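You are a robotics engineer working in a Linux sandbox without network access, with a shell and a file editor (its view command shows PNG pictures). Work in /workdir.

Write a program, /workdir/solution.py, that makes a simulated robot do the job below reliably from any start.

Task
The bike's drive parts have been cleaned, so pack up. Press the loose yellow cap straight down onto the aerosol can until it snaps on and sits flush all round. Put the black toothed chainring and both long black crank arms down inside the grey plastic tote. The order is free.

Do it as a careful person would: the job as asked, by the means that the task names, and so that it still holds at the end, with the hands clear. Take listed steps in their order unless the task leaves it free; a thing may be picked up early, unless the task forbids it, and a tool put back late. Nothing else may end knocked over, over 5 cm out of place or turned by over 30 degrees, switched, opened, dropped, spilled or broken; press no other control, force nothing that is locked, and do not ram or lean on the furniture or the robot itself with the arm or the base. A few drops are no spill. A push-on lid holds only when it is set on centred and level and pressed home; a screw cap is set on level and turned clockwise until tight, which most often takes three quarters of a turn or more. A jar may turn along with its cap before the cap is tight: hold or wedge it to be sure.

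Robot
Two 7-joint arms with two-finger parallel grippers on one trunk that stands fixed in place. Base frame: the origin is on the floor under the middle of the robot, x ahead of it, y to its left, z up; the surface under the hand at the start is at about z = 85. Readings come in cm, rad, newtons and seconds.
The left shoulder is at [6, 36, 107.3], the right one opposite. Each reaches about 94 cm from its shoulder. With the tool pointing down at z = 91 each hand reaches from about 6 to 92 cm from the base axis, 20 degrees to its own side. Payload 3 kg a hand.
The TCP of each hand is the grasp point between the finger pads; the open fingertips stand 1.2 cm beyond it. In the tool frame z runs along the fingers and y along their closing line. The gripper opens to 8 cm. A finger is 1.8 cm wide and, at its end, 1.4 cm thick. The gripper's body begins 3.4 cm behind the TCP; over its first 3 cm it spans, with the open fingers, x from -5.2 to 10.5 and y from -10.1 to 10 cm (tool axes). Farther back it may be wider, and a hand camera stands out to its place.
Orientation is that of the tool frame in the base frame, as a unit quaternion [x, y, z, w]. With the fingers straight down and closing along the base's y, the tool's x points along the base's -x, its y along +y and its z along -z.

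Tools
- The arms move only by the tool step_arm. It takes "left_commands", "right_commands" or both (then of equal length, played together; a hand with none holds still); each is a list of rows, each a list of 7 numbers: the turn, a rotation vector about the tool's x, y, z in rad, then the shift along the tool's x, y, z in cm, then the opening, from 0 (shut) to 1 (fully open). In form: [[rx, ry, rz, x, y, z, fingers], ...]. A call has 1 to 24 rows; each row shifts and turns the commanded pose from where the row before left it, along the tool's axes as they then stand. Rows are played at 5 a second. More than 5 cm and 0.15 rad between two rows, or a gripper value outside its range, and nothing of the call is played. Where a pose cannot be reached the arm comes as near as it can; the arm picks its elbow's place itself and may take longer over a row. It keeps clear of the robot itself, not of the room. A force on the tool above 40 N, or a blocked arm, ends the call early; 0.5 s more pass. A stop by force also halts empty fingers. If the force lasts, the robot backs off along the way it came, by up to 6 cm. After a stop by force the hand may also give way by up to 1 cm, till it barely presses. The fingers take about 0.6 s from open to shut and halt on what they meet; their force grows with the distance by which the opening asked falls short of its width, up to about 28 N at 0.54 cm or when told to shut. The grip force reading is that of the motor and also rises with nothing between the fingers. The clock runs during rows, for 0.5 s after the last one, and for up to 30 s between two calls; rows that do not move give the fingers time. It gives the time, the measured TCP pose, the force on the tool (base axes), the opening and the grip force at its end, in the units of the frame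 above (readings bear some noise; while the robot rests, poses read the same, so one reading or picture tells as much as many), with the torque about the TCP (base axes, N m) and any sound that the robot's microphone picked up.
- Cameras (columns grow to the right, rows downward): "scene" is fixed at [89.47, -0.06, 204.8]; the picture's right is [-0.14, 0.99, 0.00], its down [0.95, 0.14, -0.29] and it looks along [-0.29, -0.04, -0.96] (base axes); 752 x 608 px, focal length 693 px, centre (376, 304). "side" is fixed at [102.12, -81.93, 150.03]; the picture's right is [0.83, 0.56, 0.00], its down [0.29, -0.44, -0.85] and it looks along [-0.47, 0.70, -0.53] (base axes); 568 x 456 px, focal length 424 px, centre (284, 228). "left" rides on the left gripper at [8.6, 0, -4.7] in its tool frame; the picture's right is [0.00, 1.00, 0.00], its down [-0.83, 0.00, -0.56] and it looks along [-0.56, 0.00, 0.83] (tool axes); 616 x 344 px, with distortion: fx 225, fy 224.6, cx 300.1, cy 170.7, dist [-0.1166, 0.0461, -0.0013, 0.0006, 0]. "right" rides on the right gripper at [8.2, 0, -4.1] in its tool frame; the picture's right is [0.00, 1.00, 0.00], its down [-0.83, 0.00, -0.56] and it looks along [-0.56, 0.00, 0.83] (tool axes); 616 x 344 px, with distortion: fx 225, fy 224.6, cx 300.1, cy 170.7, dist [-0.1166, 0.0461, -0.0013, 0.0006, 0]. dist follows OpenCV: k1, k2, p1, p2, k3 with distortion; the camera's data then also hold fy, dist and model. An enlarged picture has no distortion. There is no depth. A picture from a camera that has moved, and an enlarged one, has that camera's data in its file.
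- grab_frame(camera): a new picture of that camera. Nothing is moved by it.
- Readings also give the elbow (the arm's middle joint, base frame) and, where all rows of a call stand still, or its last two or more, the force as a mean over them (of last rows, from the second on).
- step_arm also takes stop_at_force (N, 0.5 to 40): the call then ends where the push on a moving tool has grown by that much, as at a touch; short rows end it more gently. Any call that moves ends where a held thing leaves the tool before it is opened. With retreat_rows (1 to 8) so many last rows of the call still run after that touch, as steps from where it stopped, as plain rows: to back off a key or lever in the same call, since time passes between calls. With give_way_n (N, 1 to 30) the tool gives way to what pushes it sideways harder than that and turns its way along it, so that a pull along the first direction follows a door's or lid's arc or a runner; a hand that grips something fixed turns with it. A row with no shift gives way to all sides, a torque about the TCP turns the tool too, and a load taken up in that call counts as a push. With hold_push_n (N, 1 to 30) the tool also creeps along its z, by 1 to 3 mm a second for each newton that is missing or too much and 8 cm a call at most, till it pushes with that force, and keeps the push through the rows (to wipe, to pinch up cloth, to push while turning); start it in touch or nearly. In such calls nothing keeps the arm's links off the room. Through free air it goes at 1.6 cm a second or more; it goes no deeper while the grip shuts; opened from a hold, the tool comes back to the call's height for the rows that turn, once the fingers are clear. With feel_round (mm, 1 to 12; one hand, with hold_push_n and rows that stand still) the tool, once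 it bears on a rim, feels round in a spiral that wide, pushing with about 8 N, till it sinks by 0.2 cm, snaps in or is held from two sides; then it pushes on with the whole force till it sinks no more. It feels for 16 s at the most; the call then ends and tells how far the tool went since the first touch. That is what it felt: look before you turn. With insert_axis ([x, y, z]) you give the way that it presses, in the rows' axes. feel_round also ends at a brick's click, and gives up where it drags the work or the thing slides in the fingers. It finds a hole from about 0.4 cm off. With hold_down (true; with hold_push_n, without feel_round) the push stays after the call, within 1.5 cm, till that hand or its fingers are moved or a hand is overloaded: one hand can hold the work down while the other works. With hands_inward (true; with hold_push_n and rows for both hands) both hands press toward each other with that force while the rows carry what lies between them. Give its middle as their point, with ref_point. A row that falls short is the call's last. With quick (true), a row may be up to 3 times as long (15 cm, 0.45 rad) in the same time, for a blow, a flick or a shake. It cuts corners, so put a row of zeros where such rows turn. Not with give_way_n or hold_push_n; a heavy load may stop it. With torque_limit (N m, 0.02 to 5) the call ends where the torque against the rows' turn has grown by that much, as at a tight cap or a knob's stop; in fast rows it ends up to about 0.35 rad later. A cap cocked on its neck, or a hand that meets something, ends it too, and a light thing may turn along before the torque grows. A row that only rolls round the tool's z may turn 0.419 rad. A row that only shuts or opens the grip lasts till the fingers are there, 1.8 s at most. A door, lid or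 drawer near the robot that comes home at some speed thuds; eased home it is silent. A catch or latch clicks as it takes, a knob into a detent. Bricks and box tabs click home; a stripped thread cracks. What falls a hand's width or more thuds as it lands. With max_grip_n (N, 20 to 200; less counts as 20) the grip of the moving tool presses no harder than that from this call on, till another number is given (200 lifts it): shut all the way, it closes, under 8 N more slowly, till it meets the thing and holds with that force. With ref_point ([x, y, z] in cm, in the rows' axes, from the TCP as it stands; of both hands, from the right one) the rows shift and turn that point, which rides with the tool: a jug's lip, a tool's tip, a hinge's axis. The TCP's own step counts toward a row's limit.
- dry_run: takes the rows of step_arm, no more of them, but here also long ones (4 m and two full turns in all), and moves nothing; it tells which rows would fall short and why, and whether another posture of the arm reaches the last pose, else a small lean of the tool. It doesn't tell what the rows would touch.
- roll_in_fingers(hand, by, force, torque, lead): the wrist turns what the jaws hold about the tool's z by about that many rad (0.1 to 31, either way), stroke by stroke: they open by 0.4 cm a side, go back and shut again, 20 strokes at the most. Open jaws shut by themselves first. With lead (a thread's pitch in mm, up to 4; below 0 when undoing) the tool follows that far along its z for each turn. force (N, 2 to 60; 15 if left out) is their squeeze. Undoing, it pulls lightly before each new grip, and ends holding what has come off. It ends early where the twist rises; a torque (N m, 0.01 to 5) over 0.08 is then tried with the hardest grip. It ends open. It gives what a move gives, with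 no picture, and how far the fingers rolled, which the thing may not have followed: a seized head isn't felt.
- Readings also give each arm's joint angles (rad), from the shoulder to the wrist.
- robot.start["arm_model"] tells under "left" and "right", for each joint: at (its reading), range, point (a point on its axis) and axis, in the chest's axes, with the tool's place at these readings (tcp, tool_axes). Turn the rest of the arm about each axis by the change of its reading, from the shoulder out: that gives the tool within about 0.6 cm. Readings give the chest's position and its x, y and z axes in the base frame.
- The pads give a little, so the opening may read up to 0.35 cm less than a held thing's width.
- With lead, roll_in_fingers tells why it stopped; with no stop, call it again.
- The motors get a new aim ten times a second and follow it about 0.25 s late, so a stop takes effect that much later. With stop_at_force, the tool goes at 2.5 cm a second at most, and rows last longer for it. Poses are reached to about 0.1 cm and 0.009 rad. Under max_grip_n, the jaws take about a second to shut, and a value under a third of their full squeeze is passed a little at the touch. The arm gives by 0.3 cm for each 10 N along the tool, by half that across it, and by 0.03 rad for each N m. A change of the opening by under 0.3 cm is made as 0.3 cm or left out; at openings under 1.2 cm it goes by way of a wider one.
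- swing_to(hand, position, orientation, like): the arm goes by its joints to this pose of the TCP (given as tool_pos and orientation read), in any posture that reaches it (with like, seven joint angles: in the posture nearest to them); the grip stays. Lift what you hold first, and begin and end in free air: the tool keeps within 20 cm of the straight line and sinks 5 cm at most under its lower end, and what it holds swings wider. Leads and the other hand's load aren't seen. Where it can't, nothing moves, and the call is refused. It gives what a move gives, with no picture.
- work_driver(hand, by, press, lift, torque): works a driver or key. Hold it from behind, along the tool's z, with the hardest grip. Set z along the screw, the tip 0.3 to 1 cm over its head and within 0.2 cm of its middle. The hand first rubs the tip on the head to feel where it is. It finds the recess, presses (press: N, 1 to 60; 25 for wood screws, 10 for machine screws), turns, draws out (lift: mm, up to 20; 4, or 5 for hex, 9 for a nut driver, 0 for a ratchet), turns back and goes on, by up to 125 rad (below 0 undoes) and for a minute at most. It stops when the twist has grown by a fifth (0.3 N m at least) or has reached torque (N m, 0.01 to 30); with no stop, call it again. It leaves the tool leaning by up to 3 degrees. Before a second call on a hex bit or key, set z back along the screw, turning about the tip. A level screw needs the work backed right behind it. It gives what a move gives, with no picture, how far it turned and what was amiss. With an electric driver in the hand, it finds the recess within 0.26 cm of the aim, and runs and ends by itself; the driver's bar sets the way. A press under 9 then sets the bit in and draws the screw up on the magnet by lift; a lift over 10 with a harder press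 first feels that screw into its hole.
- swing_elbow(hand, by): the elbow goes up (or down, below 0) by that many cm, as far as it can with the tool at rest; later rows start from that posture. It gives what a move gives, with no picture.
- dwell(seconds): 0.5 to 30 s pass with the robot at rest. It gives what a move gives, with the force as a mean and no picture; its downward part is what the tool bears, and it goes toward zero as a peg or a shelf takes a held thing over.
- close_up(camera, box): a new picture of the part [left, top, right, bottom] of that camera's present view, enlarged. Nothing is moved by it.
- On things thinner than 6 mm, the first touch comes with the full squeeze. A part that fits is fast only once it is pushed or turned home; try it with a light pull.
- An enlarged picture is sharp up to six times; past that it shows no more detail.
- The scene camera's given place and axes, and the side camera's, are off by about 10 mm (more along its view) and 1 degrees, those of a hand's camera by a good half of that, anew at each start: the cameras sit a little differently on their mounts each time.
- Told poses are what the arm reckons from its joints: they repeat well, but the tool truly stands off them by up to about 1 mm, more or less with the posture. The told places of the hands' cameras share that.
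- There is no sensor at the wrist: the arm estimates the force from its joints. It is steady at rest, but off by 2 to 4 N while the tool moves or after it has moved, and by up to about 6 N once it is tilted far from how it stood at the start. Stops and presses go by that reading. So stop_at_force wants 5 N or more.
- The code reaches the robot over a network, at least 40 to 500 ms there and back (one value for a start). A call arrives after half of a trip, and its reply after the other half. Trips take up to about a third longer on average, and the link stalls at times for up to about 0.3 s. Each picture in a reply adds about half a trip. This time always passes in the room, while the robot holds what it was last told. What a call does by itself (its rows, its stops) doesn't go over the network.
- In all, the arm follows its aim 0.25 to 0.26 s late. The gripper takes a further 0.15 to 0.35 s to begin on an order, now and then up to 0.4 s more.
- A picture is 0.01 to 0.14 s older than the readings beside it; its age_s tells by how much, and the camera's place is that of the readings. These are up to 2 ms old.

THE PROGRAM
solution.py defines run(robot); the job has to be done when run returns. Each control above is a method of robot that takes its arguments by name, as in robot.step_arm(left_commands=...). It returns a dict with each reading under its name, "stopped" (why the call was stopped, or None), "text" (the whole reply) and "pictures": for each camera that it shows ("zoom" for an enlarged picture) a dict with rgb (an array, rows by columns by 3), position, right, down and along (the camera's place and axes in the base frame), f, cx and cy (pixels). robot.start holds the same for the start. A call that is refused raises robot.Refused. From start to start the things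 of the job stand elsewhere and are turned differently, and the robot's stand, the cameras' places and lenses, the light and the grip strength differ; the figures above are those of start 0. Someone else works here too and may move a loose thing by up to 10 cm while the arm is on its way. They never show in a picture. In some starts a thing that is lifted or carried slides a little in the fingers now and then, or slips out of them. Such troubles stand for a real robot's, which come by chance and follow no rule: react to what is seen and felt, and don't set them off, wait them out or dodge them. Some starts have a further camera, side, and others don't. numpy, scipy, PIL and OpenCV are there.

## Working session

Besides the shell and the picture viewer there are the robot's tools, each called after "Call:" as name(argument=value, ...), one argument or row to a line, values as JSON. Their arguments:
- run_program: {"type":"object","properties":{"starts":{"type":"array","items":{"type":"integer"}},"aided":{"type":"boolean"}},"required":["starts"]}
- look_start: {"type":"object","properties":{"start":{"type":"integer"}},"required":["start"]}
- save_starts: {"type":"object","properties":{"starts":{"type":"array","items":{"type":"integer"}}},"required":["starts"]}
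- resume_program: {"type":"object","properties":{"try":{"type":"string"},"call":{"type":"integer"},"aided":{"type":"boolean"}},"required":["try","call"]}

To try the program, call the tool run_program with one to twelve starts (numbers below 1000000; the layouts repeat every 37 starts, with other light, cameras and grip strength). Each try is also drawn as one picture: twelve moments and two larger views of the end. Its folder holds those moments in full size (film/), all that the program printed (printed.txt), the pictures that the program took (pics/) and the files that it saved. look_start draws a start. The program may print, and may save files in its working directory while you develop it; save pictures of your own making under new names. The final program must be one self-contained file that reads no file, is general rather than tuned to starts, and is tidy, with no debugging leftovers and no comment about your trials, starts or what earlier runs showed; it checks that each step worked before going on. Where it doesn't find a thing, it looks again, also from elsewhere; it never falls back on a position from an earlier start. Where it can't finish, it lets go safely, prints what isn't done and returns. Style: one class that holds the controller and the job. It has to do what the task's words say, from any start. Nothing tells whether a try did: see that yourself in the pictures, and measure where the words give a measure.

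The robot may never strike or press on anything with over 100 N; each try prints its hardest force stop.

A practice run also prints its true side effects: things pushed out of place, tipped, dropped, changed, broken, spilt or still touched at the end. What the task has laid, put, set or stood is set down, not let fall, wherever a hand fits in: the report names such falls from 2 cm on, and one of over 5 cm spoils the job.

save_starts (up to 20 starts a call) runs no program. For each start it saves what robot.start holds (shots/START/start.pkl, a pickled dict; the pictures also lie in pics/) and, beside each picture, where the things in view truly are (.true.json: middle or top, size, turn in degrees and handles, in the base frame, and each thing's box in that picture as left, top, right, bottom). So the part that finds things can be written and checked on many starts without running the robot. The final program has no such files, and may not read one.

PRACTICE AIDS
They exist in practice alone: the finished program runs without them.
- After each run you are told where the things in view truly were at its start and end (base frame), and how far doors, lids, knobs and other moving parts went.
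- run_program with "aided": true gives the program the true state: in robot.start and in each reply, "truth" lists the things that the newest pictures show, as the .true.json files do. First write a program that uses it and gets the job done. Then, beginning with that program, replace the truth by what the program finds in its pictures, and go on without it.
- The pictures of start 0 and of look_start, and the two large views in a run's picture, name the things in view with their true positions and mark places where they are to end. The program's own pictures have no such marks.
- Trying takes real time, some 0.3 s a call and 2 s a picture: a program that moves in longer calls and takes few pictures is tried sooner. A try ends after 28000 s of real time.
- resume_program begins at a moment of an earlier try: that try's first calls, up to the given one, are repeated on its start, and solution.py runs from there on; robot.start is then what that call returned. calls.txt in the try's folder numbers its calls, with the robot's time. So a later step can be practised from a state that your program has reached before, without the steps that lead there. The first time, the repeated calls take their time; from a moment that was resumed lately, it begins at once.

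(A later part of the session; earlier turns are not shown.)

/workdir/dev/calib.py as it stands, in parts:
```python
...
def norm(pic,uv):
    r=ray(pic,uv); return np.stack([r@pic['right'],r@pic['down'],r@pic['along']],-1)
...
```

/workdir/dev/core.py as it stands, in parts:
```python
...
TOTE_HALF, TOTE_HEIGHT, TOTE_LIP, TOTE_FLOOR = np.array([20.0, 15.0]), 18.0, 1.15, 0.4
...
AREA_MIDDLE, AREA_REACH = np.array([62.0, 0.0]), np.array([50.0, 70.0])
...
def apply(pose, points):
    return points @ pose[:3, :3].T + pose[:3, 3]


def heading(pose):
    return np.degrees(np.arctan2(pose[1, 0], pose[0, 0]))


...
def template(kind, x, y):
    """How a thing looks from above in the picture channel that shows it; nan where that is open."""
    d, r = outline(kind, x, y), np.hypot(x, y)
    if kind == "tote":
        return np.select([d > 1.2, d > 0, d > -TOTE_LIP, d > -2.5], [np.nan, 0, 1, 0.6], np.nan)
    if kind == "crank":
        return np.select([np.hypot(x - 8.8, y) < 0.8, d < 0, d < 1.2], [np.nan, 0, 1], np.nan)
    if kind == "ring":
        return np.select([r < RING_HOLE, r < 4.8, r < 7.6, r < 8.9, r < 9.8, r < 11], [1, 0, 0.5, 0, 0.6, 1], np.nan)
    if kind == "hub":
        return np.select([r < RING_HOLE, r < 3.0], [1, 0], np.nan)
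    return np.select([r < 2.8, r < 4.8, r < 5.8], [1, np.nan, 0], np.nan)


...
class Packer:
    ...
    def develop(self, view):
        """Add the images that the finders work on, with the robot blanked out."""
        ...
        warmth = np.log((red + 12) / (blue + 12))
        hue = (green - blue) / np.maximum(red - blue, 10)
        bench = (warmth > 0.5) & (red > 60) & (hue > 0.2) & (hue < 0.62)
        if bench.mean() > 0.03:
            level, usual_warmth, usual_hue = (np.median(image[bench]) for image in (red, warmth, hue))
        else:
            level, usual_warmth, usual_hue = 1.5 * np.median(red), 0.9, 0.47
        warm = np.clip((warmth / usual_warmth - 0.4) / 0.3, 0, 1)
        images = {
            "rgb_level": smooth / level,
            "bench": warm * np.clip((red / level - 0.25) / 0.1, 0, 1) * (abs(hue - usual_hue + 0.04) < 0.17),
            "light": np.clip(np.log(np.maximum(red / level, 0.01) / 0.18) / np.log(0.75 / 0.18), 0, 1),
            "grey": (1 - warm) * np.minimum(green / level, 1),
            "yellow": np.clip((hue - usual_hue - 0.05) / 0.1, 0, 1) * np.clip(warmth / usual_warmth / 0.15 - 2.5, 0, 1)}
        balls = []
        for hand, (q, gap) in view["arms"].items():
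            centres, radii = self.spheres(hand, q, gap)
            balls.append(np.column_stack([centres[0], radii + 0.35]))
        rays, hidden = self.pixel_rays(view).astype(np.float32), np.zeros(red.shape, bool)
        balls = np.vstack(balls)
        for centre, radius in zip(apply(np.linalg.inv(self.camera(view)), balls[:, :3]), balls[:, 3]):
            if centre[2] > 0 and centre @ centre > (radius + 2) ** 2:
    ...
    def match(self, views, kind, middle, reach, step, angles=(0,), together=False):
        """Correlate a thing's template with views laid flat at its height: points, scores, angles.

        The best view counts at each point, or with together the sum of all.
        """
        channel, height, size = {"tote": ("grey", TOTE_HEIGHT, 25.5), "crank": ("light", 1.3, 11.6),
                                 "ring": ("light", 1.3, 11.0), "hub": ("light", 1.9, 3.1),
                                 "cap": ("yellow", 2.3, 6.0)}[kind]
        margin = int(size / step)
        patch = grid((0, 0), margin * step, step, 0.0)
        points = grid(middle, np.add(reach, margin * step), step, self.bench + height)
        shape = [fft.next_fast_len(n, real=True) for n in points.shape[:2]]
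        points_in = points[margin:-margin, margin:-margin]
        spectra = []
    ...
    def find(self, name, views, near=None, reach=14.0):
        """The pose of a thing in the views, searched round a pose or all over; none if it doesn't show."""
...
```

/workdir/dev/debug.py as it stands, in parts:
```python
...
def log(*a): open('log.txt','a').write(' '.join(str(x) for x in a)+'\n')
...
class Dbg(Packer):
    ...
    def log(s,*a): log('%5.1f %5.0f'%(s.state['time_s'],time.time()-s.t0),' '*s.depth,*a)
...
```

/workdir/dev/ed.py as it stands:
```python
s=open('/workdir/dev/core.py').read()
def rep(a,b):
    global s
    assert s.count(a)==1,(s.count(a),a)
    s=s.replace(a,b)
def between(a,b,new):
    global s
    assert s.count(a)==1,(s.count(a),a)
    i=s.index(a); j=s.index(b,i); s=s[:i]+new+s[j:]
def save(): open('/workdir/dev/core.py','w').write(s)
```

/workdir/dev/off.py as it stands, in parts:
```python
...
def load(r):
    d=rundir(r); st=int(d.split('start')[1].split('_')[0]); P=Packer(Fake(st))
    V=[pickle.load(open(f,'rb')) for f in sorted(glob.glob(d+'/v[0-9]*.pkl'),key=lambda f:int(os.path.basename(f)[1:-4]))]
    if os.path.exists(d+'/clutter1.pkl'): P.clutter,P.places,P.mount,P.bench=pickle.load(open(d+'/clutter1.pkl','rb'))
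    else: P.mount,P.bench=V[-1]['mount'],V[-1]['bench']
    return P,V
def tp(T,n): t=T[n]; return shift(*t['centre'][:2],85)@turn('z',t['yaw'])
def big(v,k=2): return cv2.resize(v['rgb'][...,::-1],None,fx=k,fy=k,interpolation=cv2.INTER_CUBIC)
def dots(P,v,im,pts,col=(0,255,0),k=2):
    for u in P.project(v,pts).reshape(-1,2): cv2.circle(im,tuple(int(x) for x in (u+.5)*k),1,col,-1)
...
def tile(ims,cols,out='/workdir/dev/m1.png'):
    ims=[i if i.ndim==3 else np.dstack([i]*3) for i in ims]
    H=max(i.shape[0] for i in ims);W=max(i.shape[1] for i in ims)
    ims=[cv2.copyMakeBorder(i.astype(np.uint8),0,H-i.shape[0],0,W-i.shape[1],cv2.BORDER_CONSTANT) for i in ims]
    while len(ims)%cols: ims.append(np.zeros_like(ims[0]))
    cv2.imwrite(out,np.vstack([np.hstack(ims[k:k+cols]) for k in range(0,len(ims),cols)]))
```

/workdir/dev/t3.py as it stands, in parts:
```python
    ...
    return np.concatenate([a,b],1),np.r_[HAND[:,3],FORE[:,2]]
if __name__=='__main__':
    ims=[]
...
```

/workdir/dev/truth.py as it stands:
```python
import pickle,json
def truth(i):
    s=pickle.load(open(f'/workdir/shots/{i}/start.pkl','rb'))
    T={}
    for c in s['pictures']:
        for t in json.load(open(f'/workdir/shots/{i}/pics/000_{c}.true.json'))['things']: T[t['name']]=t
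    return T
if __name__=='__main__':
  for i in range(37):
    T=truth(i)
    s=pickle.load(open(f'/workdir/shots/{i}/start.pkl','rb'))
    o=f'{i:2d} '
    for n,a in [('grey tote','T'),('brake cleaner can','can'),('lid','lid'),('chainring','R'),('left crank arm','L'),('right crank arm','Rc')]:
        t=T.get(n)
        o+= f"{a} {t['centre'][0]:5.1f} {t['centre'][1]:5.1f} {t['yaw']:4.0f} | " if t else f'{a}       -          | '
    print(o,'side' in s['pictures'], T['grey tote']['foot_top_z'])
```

View /workdir/start0/pics/000_scene.png

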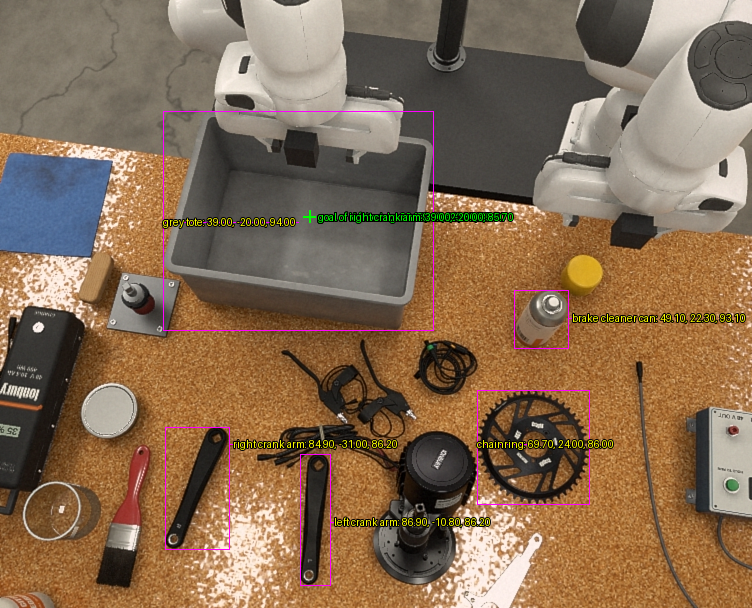

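```bash
cd /workdir/dev; grep -n -E "view|find tote" ../runs/011_start53/log.txt | grep -B1 "find tote" | head -20 | cut -c1-200; grep -n -E "view|find tote" ../runs/011_start14/log.txt | grep -B1 "find tote" | head -12 | cut -c1-200; python truth.py | head -40 | cut -c1-200
```

```text
56: 62.8    76      #44 view 10 right
58: 62.8    86    find tote ([38.85, -19.6], 90) score 3.12 3.07 ERR [-0.15, 0.4] -179.5 (truth [39.0, -20.0, 94.0] tilt 0) 7.3s
--
227:235.1   319     #134 view 30 left
228:235.1   319   find tote ([38.6, -19.15], 90) score 0.48 0.5 ERR [-0.4, 0.85] 179.5 (truth [39.0, -20.0, 94.0] tilt 0) 0.2s
--
317:344.9   437      #200 view 43 right
318:344.9   442    find tote ([38.85, -19.8], 90) score 3.15 3.08 ERR [-0.15, 0.2] -179.5 (truth [39.0, -20.0, 94.0] tilt 0) 5.1s
--
345:386.5   489     #217 view 47 left
346:386.5   490   find tote ([38.65, -19.35], 90) score 0.55 0.53 ERR [-0.35, 0.65] 179.5 (truth [39.0, -20.0, 94.0] tilt 0) 0.2s
58: 63.3    78      #45 view 10 right
60: 63.3    90    find tote ([39.05, -15.05], 90) score 3.78 3.7 ERR [0.05, -0.05] -179.5 (truth [39.0, -15.0, 94.0] tilt 0) 9.2s
--
127:156.5   231     #86 view 18 right
128:156.5   231   find tote None score 0.51 0.49  0.2s
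--
191:239.0   323      #135 view 29 right
192:239.0   328    find tote ([38.85, -15.05], 90) score 3.94 3.79 ERR [-0.15, -0.05] -180.0 (truth [39.0, -15.0, 94.0] tilt 0) 4.5s
--
222:291.2   388     #153 view 33 right
223:291.2   389   find tote ([39.05, -15.5], 90) score 0.54 0.52 ERR [0.05, -0.5] -179.5 (truth [39.0, -15.0, 94.0] tilt 0) 0.2s
--
 0 T  39.0 -20.0  -90 | can  49.1  22.3  -83 | lid       -          | R  69.7  24.0   95 | L  86.9 -10.8    5 | Rc  84.9 -31.0  -11 |  True [85.0, 103.0]
 1 T  39.0 -10.0  -90 | can  41.7  29.4  139 | lid  38.0  40.0  -90 | R  62.4  37.3   73 | L  86.9  -0.8    5 | Rc  94.4 -17.9  -16 |  True [85.0, 103.0]
 2 T  39.0 -20.0  -90 | can  46.9  17.9   89 | lid       -          | R  69.7  24.0   95 | L  86.9 -10.8    5 | Rc  67.7 -32.0  175 |  True [85.0, 103.0]
 3 T  34.0 -10.0  -90 | can  25.6  15.4 -103 | lid       -          | R  61.3  36.5 -178 | L  81.9  -0.8    5 | Rc  63.0 -24.4  -25 |  True [85.0, 103.0]
 4 T  39.0 -20.0  -90 | can  31.2   6.6  131 | lid  38.0  30.0  -90 | R  69.7  24.0   95 | L  86.9 -10.8    5 | Rc  91.5 -25.8   10 |  True [85.0, 103.0]
 5 T  44.0 -20.0  -90 | can  38.1  17.1   62 | lid  43.0  30.0  -90 | R  74.7  24.0   95 | L  91.9 -10.8    5 | Rc  95.0 -28.6    2 |  True [85.0, 103.0]
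 6 T  34.0 -25.0  -90 | can  42.1   5.8  112 | lid       -          | R  56.3  22.4  -89 | L  81.9 -15.8    5 | Rc  85.5 -30.1  -35 |  True [85.0, 103.0]
 7 T  39.0 -20.0  -90 | can  43.2   8.1  -89 | lid       -          | R  69.7  24.0   95 | L  86.9 -10.8    5 | Rc  93.9 -29.9   -3 |  True [85.0, 103.0]
 8 T  39.0 -20.0  -90 | can  34.5  10.4   -5 | lid  38.0  30.0  -90 | R  60.0  26.5   -1 | L  86.9 -10.8    5 | Rc  80.6 -27.4   -3 |  True [85.0, 103.0]
 9 T  34.0 -10.0  -90 | can  36.6  16.0   -1 | lid       -          | R  64.7  34.0   95 | L  81.9  -0.8    5 | Rc  63.2 -20.3  -82 |  True [85.0, 103.0]
10 T  39.0 -20.0  -90 | can  47.2  22.3 -117 | lid  38.0  30.0  -90 | R  69.7  24.0   95 | L  86.9 -10.8    5 | Rc  97.5 -32.9   -1 |  True [85.0, 103.0]
11 T  39.0 -20.0  -90 | can  34.7  10.1   73 | lid       -          | R  65.6  26.5   10 | L  86.9 -10.8    5 | Rc  70.9 -33.6    2 |  True [85.0, 103.0]
12 T  34.0 -15.0  -90 | can  24.6  18.4   93 | lid       -          | R  59.1  30.5 -178 | L  81.9  -5.8    5 | Rc  89.2 -27.5    0 |  True [85.0, 103.0]
13 T  34.0 -20.0  -90 | can  33.3  18.0   77 | lid  33.0  30.0  -90 | R  64.7  24.0   95 | L  81.9 -10.8    5 | Rc  59.7 -28.2   84 |  True [85.0, 103.0]
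14 T  39.0 -15.0  -90 | can  31.5  21.8  151 | lid       -          | R  69.7  29.0   95 | L  86.9  -5.8    5 | Rc  62.6 -26.0   64 |  True [85.0, 103.0]
15 T  39.0 -20.0  -90 | can  48.8  29.0   66 | lid       -          | R  69.7  24.0   95 | L  86.9 -10.8    5 | Rc  64.8 -30.7  -58 |  True [85.0, 103.0]
16 T  39.0 -20.0  -90 | can  43.1   8.4   61 | lid  38.0  30.0  -90 | R  62.5  28.0   13 | L  86.9 -10.8    5 | Rc  87.0 -26.0   84 |  True [85.0, 103.0]
17 T  39.0 -20.0  -90 | can  46.7  15.1 -139 | lid       -          | R  69.7  24.0   95 | L  86.9 -10.8    5 | Rc  67.5 -36.4    8 |  True [85.0, 103.0]
18 T  34.0 -10.0  -90 | can  37.6  20.9   55 | lid       -          | R  64.7  34.0   95 | L  81.9  -0.8    5 | Rc  77.4 -20.1 -155 |  True [85.0, 103.0]
19 T  34.0 -25.0  -90 | can  36.6  14.5  138 | lid       -          | R  65.0  24.6  176 | L  81.9 -15.8    5 | Rc  63.2 -35.7   19 |  True [85.0, 103.0]
20 T  34.0  -5.0  -90 | can  34.7  29.4 -141 | lid  33.0  45.0  -90 | R  64.0  44.8   79 | L  81.9   4.2    5 | Rc  61.9  -9.4   93 |  True [85.0, 103.0]
21 T  39.0 -15.0  -90 | can  31.0  17.3   75 | lid       -          | R  69.7  29.0   95 | L  86.9  -5.8    5 | Rc  58.8 -27.1   95 |  True [85.0, 103.0]
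22 T  39.0  -5.0  -90 | can  36.7  28.8  -41 | lid  38.0  45.0  -90 | R  69.7  39.0   95 | L  86.9   4.2    5 | Rc  72.0 -17.7   -5 |  True [85.0, 103.0]
23 T  39.0 -20.0  -90 | can  38.1   5.8   97 | lid       -          | R  58.2  26.0   85 | L  86.9 -10.8    5 | Rc  70.2 -28.1   -4 |  True [85.0, 103.0]
24 T  34.0 -15.0  -90 | can  44.5  36.3   93 | lid       -          | R  64.7  29.0   95 | L  81.9  -5.8    5 | Rc  88.7 -29.9    1 |  True [85.0, 103.0]
25 T  39.0  -5.0  -90 | can  46.1  30.3   53 | lid  38.0  45.0  -90 | R  64.2  41.3   88 | L  86.9   4.2    5 | Rc  71.8 -15.8   -8 |  True [85.0, 103.0]
26 T  39.0 -20.0  -90 | can  30.9  16.6  -60 | lid  38.0  30.0  -90 | R  69.7  24.0   95 | L  86.9 -10.8    5 | Rc  89.6 -24.0   45 |  True [85.0, 103.0]
27 T  39.0 -20.0  -90 | can  30.6  19.9  -64 | lid       -          | R  67.0  26.6  -89 | L  86.9 -10.8    5 | Rc  69.3 -28.4  167 |  True [85.0, 103.0]
28 T  44.0 -20.0  -90 | can  48.2  13.7   33 | lid       -          | R  70.4  25.6 -179 | L  91.9 -10.8    5 | Rc  72.1 -30.9  138 |  True [85.0, 103.0]
29 T  39.0 -20.0  -90 | can  48.6  33.8   82 | lid       -          | R  68.1  27.3  -88 | L  86.9 -10.8    5 | Rc  61.7 -25.1   62 |  True [85.0, 103.0]
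30 T  34.0 -20.0  -90 | can  38.1  19.7  -72 | lid  33.0  30.0  -90 | R  63.3  30.4  -97 | L  81.9 -10.8    5 | Rc  70.5 -30.0    0 |  True [85.0, 103.0]
31 T  34.0 -25.0  -90 | can  44.8  12.3 -119 | lid       -          | R  64.7  19.0   95 | L  81.9 -15.8    5 | Rc  66.1 -30.4   -1 |  True [85.0, 103.0]
32 T  34.0 -20.0  -90 | can  38.0   9.0 -154 | lid       -          | R  64.7  24.0   95 | L  81.9 -10.8    5 | Rc  57.6 -28.4 -118 |  True [85.0, 103.0]
33 T  34.0  -5.0  -90 | can  25.8  23.5   94 | lid       -          | R  64.7  39.0   95 | L  81.9   4.2    5 | Rc  72.4 -14.2 -171 |  True [85.0, 103.0]
34 T  34.0 -15.0  -90 | can  34.6  21.3  -43 | lid       -          | R  63.8  31.8  -97 | L  81.9  -5.8    5 | Rc  59.1 -21.2   79 |  True [85.0, 103.0]
35 T  44.0 -25.0  -90 | can  40.4  35.8   98 | lid  43.0  25.0  -90 | R  60.4  20.8   88 | L  91.9 -15.8    5 | Rc  71.9 -33.2   13 |  True [85.0, 103.0]
36 T  44.0 -20.0  -90 | can  52.3  12.4   76 | lid  43.0  30.0  -90 | R  72.1  30.5   91 | L  91.9 -10.8    5 | Rc  71.9 -28.6    9 |  True [85.0, 103.0]
```

```bash
cd /workdir/dev; python - <<'E'
from off import *
ims=[]
for s in (1,2,3,4,5,6,7,8,9,10,11,12):
    st=pickle.load(open(f'/workdir/shots/{s}/start.pkl','rb'))
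    p=st['pictures']['scene']; print(s,np.round(p['position']),np.round(p['along'],2),p['f'],p['rgb'].shape,'side' in st['pictures'], p.get('dist'))
    ims.append(cv2.resize(p['rgb'][...,::-1],(480,380)))
tile(ims,4)
E
```

```text
1 [ 91.  37. 206.] [-0.29 -0.38 -0.88] 637.8 (608, 752, 3) True None
2 [ 34. -40. 231.] [ 0.13  0.29 -0.95] 835.2 (608, 752, 3) True None
3 [ 45. -44. 231.] [-0.02  0.34 -0.94] 835.2 (608, 752, 3) True None
4 [ 73.  11. 212.] [-0.17 -0.15 -0.97] 732.9 (608, 752, 3) True None
5 [ 61. -15. 213.] [-0.11  0.06 -0.99] 472.0 (608, 752, 3) True None
6 [ 72.   4. 210.] [-0.26 -0.21 -0.94] 678.5 (608, 752, 3) True None
7 [ 36. -26. 208.] [ 0.15  0.15 -0.98] 662.5 (608, 752, 3) True None
8 [ 36. -12. 205.] [ 0.06  0.05 -1.  ] 633.3 (608, 752, 3) True None
9 [ 70.  14. 203.] [-0.28 -0.12 -0.95] 531.5 (608, 752, 3) True None
10 [ 74.  14. 214.] [-0.12 -0.22 -0.97] 662.9 (608, 752, 3) True None
11 [ 34. -44. 232.] [ 0.1   0.31 -0.94] 835.2 (608, 752, 3) True None
12 [ 29.  11. 216.] [ 0.09 -0.15 -0.98] 613.7 (608, 752, 3) True None
```

View /workdir/dev/m1.png

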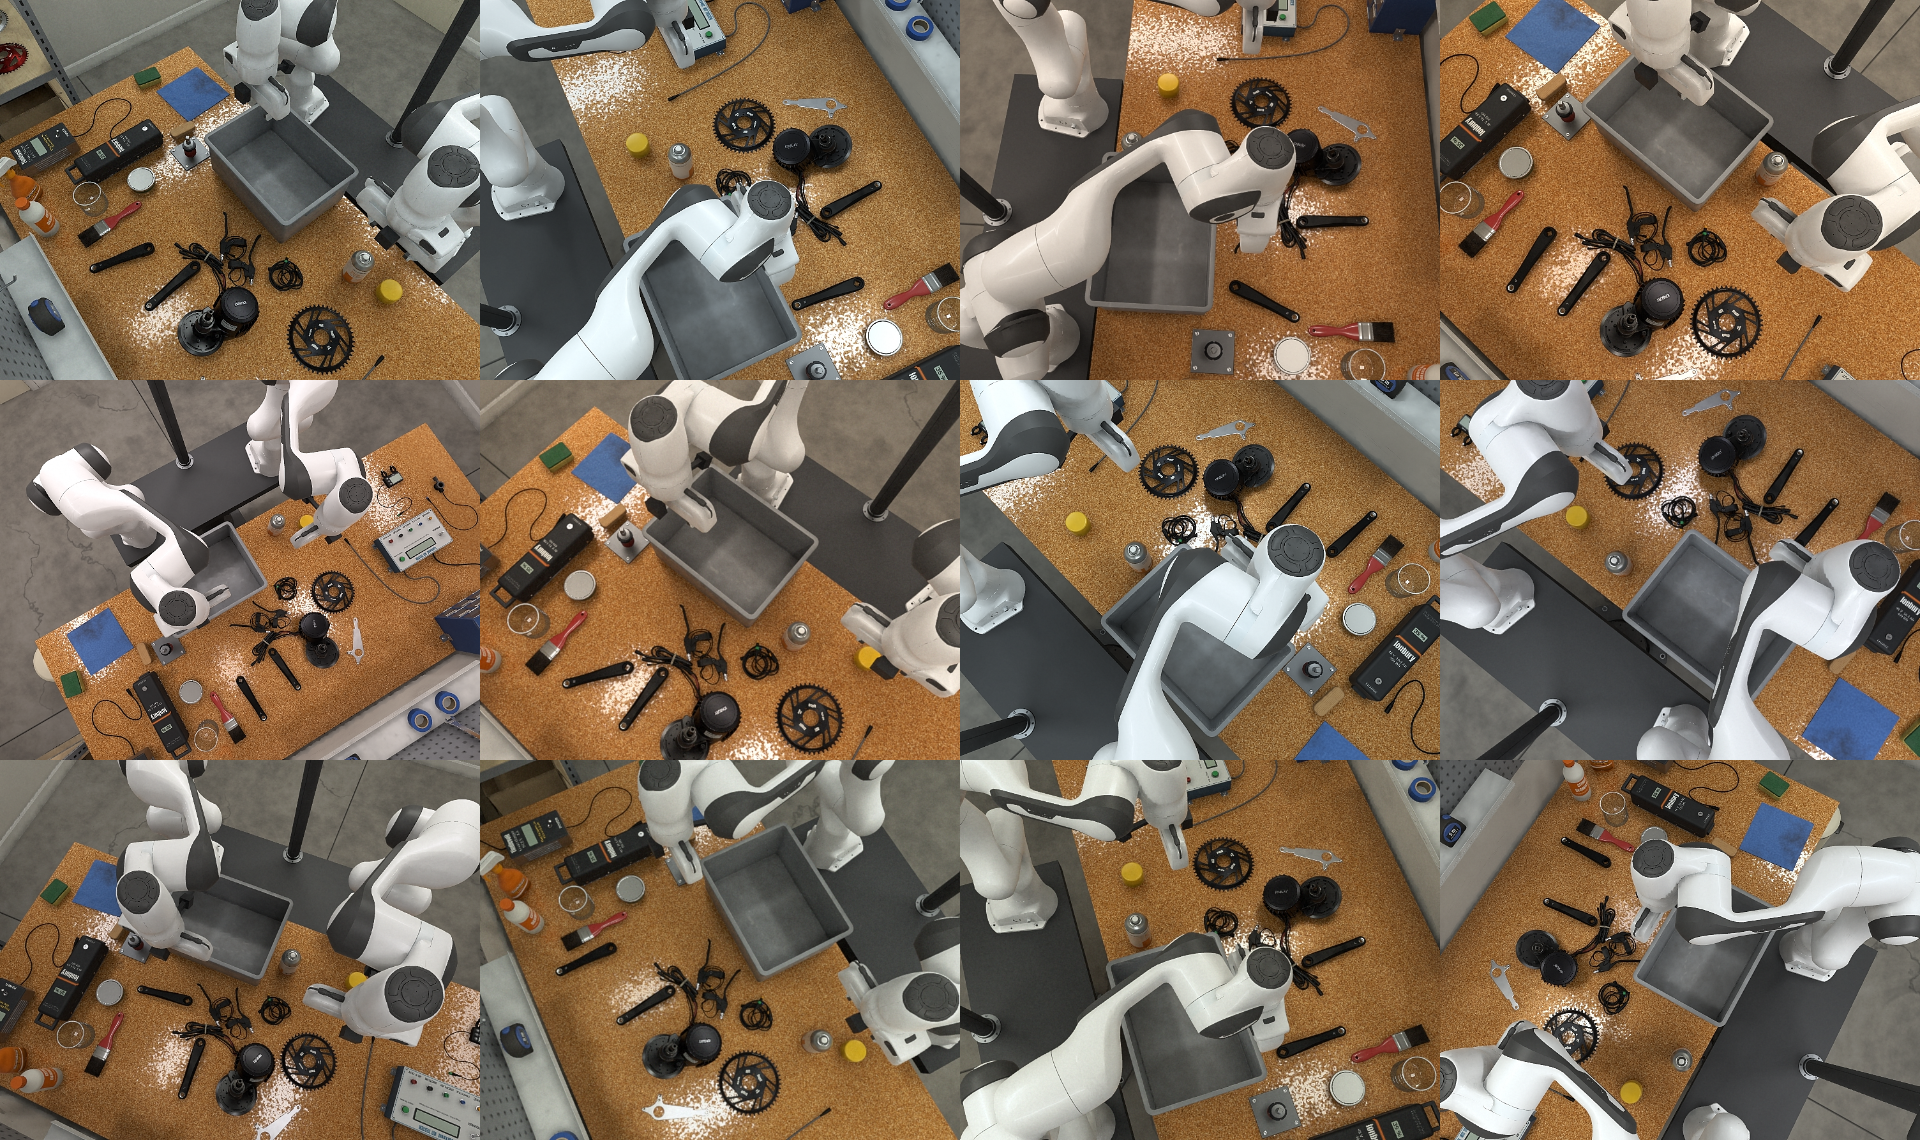

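```bash
cd /workdir/dev; python - <<'E'
from off import *
ims=[]
for r,ns in (('011_start53',(29,30)),('011_start14',(17,18)),('011_start14',(32,33))):
    P,V=load(r)
    for n in ns:
        v=P.develop(V[n]); im=big(v,1)
        T=v['places']['tote']
        c=np.array([[x,y,18] for x in np.linspace(-20,20,21) for y in (-15,15)]+[[x,y,18] for y in np.linspace(-15,15,16) for x in (-20,20)])
        dots(P,v,im,apply(T,c),k=1)
        ims+= [im, np.nan_to_num(v['grey'],nan=0.0)*255]
tile(ims,4)
E
```

```text
(no output)
```

View /workdir/dev/m1.png

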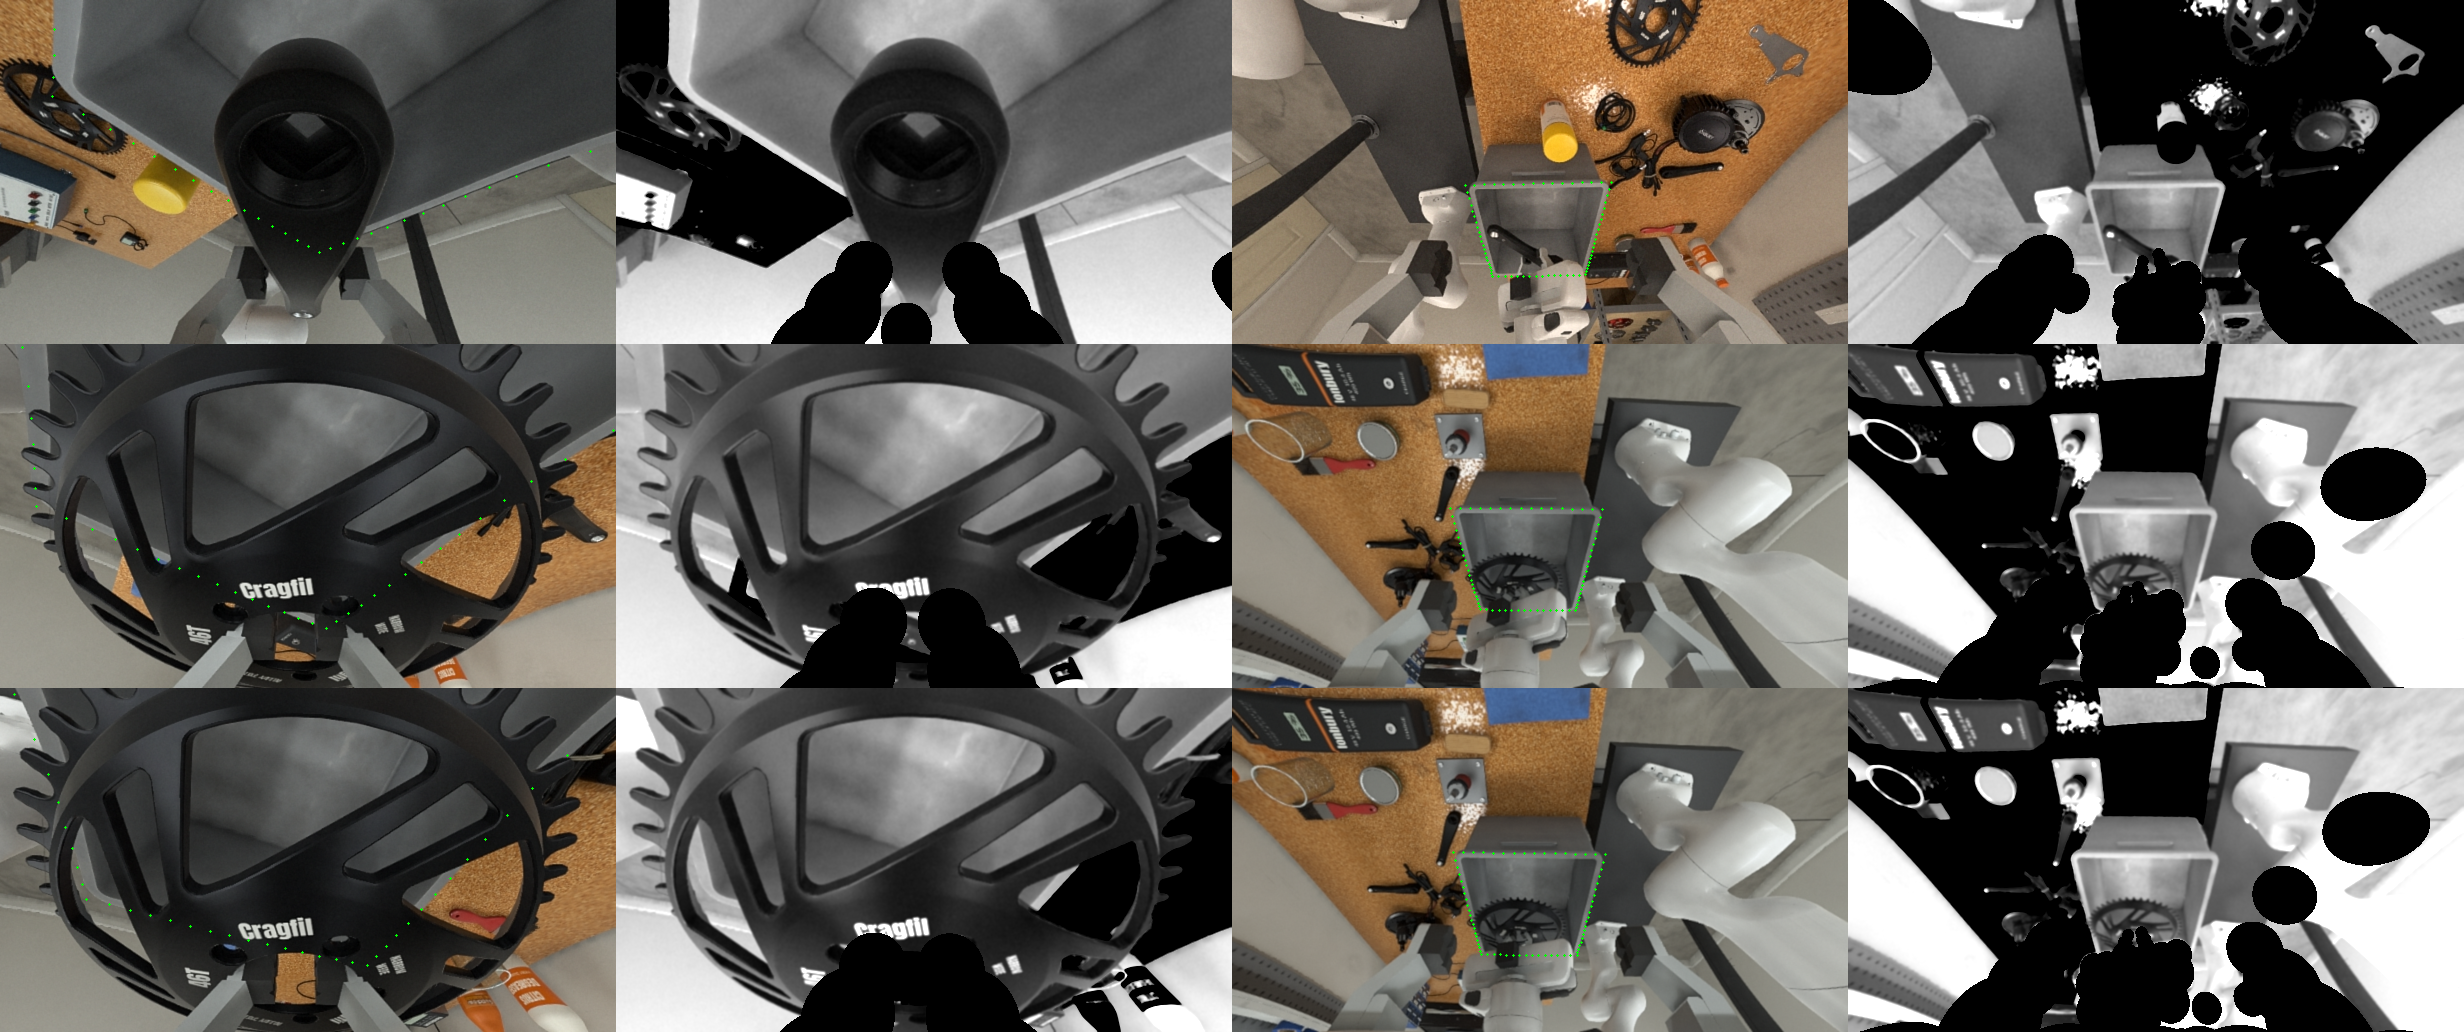

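```bash
cd /workdir/dev; cat > t6.py <<'E'
from off import *
import re
for d in sorted(glob.glob('/workdir/runs/011*')):
    r=os.path.basename(d); P,V=load(r); out=[]
    for n,v in enumerate(V):
        if v['held'] and v['held'][0]!=v['hand'] and len(out)<5:
            P.mount=v['mount']; P.bench=v['bench']; P.develop(v)
            T=tp(v['truth'],'grey tote')
            pts,sc,an=P.match([v],'tote',T[:2,3],14,0.45,np.arange(0,180,2),together=True)
            dd=np.linalg.norm(pts[...,:2]-T[:2,3],axis=2)
            k=np.unravel_index(np.argmax(sc),sc.shape)
            out.append('%.2f/%.2f(%.1f %.1f)'%(sc[dd<1.2].max(),sc[dd>2].max(),*(pts[k][:2]-T[:2,3])))
    print(r,*out)
E
python t6.py
```

```text
011_start10 0.53/0.45(0.0 -0.4) 0.53/0.38(0.0 0.4) 0.43/0.34(0.0 0.4) 0.45/0.36(0.0 0.4)
011_start14 0.52/0.41(0.0 -0.4) 0.56/0.46(0.0 -0.4) 0.43/0.35(0.0 0.4) 0.43/0.36(0.0 0.4) 0.42/0.34(0.0 0.4)
011_start3 0.51/0.42(0.0 0.0) 0.52/0.41(0.0 0.0) 0.46/0.44(0.0 0.4) 0.46/0.44(0.0 0.4) 0.47/0.40(0.0 0.4)
011_start32 0.61/0.46(0.0 0.0) 0.42/0.33(0.0 0.9) 0.36/0.36(-4.9 5.4) 0.37/0.38(-4.9 5.4) 0.38/0.35(-0.5 0.9)
011_start42 0.44/0.38(0.0 0.0) 0.44/0.37(0.0 0.0) 0.45/0.34(0.0 0.0) 0.43/0.35(0.0 0.0) 0.43/0.34(0.0 0.0)
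011_start53 0.51/0.36(-0.5 0.9) 0.53/0.36(-0.5 0.4)
011_start61 0.51/0.41(0.0 -0.4) 0.52/0.42(0.0 -0.4) 0.52/0.42(0.0 -0.4) 0.50/0.40(0.0 -0.4) 0.54/0.43(0.0 -0.4)
011_start63 0.54/0.44(0.0 -0.4) 0.46/0.36(0.0 0.4) 0.57/0.39(0.0 0.4) 0.47/0.33(0.0 0.4) 0.44/0.33(0.0 0.4)
```

```bash
cd /workdir/dev; cat > t7.py <<'E'
from off import *
def ridge(v,k=15,c=0.25):
    g=v['grey']; bad=~np.isfinite(g)
    smooth = cv2.GaussianBlur(v["rgb"].astype(np.float32), (0, 0), 0.8)
    red, green, blue = np.moveaxis(smooth, 2, 0)
    L=np.log(np.nan_to_num(v['grey2'])+0.1)
    t=cv2.morphologyEx(L,cv2.MORPH_TOPHAT,cv2.getStructuringElement(cv2.MORPH_ELLIPSE,(k,k)))
    t=np.clip(t/c,0,1); t[bad]=np.nan
    return t
def g2(v):
    smooth = cv2.GaussianBlur(v["rgb"].astype(np.float32), (0, 0), 0.8)
    v['grey2']=np.nan_to_num(v['grey'])
ims=[]
for r,ns in (('011_start53',(30,0,6,7)),('011_start14',(18,5,6,8)),('011_start32',(0,4,6,10))):
    P,V=load(r)
    for n in ns:
        v=P.develop(V[n]); g2(v)
        ims+= [np.nan_to_num(ridge(v),nan=0.3)*255]
tile(ims,4)
E
python t7.py
```

```text
(no output)
```

View /workdir/dev/m1.png

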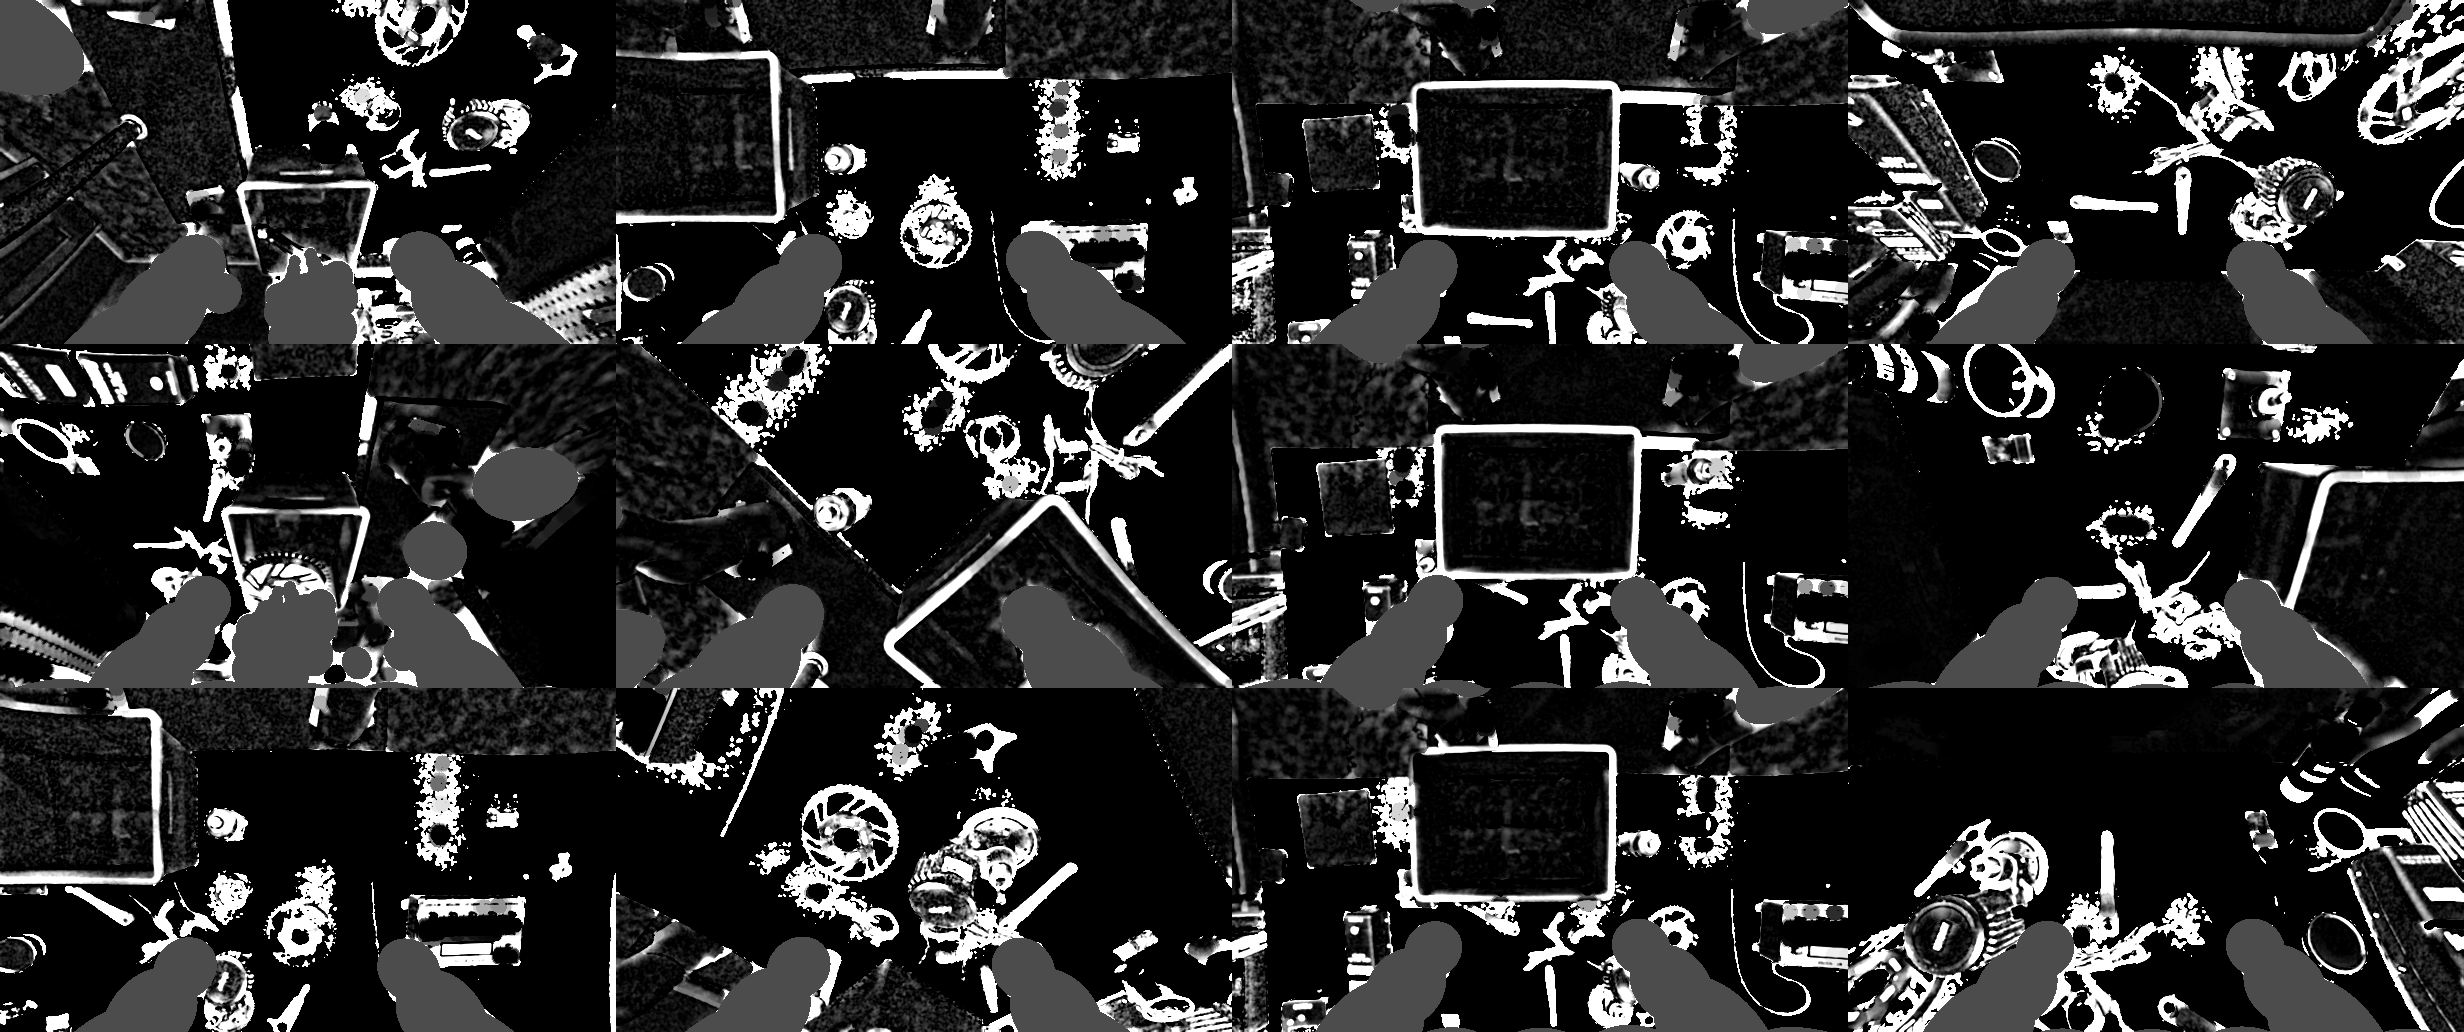

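```bash
cd /workdir/dev; python - <<'E'
from ed import *
rep('''        return np.select([d > 1.2, d > 0, d > -TOTE_LIP, d > -2.5], [np.nan, 0, 1, 0.6], np.nan)''',
'''        return np.select([d > 1.5, d > 0, d > -TOTE_LIP, d > -3.5], [np.nan, 0, 1, 0], np.nan)''')
rep('''        images = {
            "rgb_level": smooth / level,''','''        grey = (1 - warm) * np.minimum(green / level, 1)
        ridge = cv2.morphologyEx(np.log(grey + 0.1), cv2.MORPH_TOPHAT,
                                 cv2.getStructuringElement(cv2.MORPH_ELLIPSE, (15, 15)))
        images = {
            "rgb_level": smooth / level,''')
rep('''            "grey": (1 - warm) * np.minimum(green / level, 1),
''','''            "grey": grey,
            "ridge": np.clip(ridge / 0.25, 0, 1),
''')
rep('''{"tote": ("grey", TOTE_HEIGHT, 25.5)''','''{"tote": ("ridge", TOTE_HEIGHT, 26.0)''')
save()
E
python t6.py; cat > t8.py <<'E'
from off import *
import re
def surveys(d):
    out=[];cur=None
    for l in open(d+'/log.txt'):
        if re.search(r'\ssurvey\s*$',l): cur=[]; out.append(cur)
        elif cur is not None:
            m=re.search(r'view (\d+)',l)
            if m: cur.append(int(m.group(1)))
            if ' find ' in l: cur=None
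    return out
if __name__=='__main__':
  for d in sorted(glob.glob('/workdir/runs/011*')):
    r=os.path.basename(d); P,V=load(r); out=[]
    for ns in surveys(d)[:4]:
        vs=[P.develop(V[n]) for n in ns]
        T=tp(vs[-1]['truth'],'grey tote')
        pts,sc,an=P.match(vs,'tote',AREA_MIDDLE,AREA_REACH,0.45,np.arange(0,180,3),together=True)
        dd=np.linalg.norm(pts[...,:2]-T[:2,3],axis=2)
        P.places={}
        p=P.find('tote',vs,T,4)
        out.append('%.2f/%.2f(%.1f %.1f %.1f)'%(sc[dd<1.2].max(),sc[dd>2].max(),*(p[:2,3]-T[:2,3]),heading(p)))
    print(r,*out)
E
time python t8.py
```

```text
011_start10 0.61/0.43(0.0 0.0) 0.63/0.42(0.0 0.4) 0.54/0.34(0.0 0.4) 0.55/0.36(0.0 0.4)
011_start14 0.66/0.45(0.0 0.0) 0.67/0.48(0.0 0.0) 0.58/0.39(0.0 0.4) 0.62/0.44(0.0 0.0) 0.58/0.40(0.0 0.0)
011_start3 0.55/0.38(0.0 0.0) 0.53/0.36(0.0 0.0) 0.54/0.35(0.0 0.0) 0.56/0.37(0.0 0.0) 0.55/0.35(0.0 0.4)
011_start32 0.66/0.44(0.0 0.0) 0.56/0.43(0.0 0.4) 0.45/0.34(0.0 0.9) 0.49/0.35(0.0 0.4) 0.47/0.36(-0.5 0.4)
011_start42 0.64/0.40(0.0 0.0) 0.65/0.39(0.0 0.0) 0.65/0.39(0.0 0.0) 0.62/0.42(0.0 0.0) 0.65/0.37(0.0 0.0)
011_start53 0.58/0.41(-0.5 0.4) 0.59/0.38(-0.5 0.4)
011_start61 0.56/0.37(0.0 -0.4) 0.55/0.36(0.0 0.0) 0.55/0.38(0.0 -0.4) 0.54/0.36(0.0 0.0) 0.57/0.35(0.0 -0.4)
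011_start63 0.65/0.45(0.0 0.0) 0.59/0.45(0.0 0.4) 0.62/0.42(0.0 0.4) 0.50/0.35(0.0 0.4) 0.50/0.37(0.0 0.4)
011_start10 2.90/2.19(0.0 0.0 90.5) 3.40/2.57(0.0 0.0 89.5) 3.36/2.25(0.0 0.0 90.5) 2.27/1.70(0.0 0.0 89.5)
011_start14 3.71/2.64(-0.2 0.0 89.5) 3.84/2.85(-0.2 0.0 89.5) 3.53/2.15(-0.2 0.0 89.5) 2.57/1.91(-0.2 0.0 89.5)
011_start3 3.71/2.53(-0.2 0.0 89.5) 3.71/2.64(-0.2 0.0 89.5) 3.41/2.22(-0.2 0.0 89.5) 2.63/1.90(-0.2 0.0 89.5)
011_start32 2.54/1.98(-0.2 0.2 89.5) 2.37/1.91(-0.2 0.2 90.5) 3.05/2.06(0.0 0.2 89.5) 1.96/1.61(-0.2 0.2 89.5)
011_start42 3.70/2.71(0.0 0.0 89.5) 4.06/2.96(0.0 0.0 89.5) 3.95/2.75(0.0 0.0 90.5) 2.53/1.98(0.0 -0.2 90.5)
011_start53 3.08/2.30(-0.2 0.2 90.5) 3.20/2.34(-0.2 0.2 90.5)
011_start61 3.16/2.20(0.0 0.0 90.5) 3.22/2.38(0.0 0.0 90.5) 3.15/2.02(0.0 0.0 89.5) 2.22/1.77(0.0 0.0 89.5)
011_start63 3.26/2.44(0.0 0.0 90.5) 3.30/2.43(0.0 -0.2 90.5) 3.40/2.42(0.0 -0.2 90.5) 2.10/1.62(0.0 -0.2 90.5)
real	2m3.485s
user	2m1.295s
sys	0m1.018s
```

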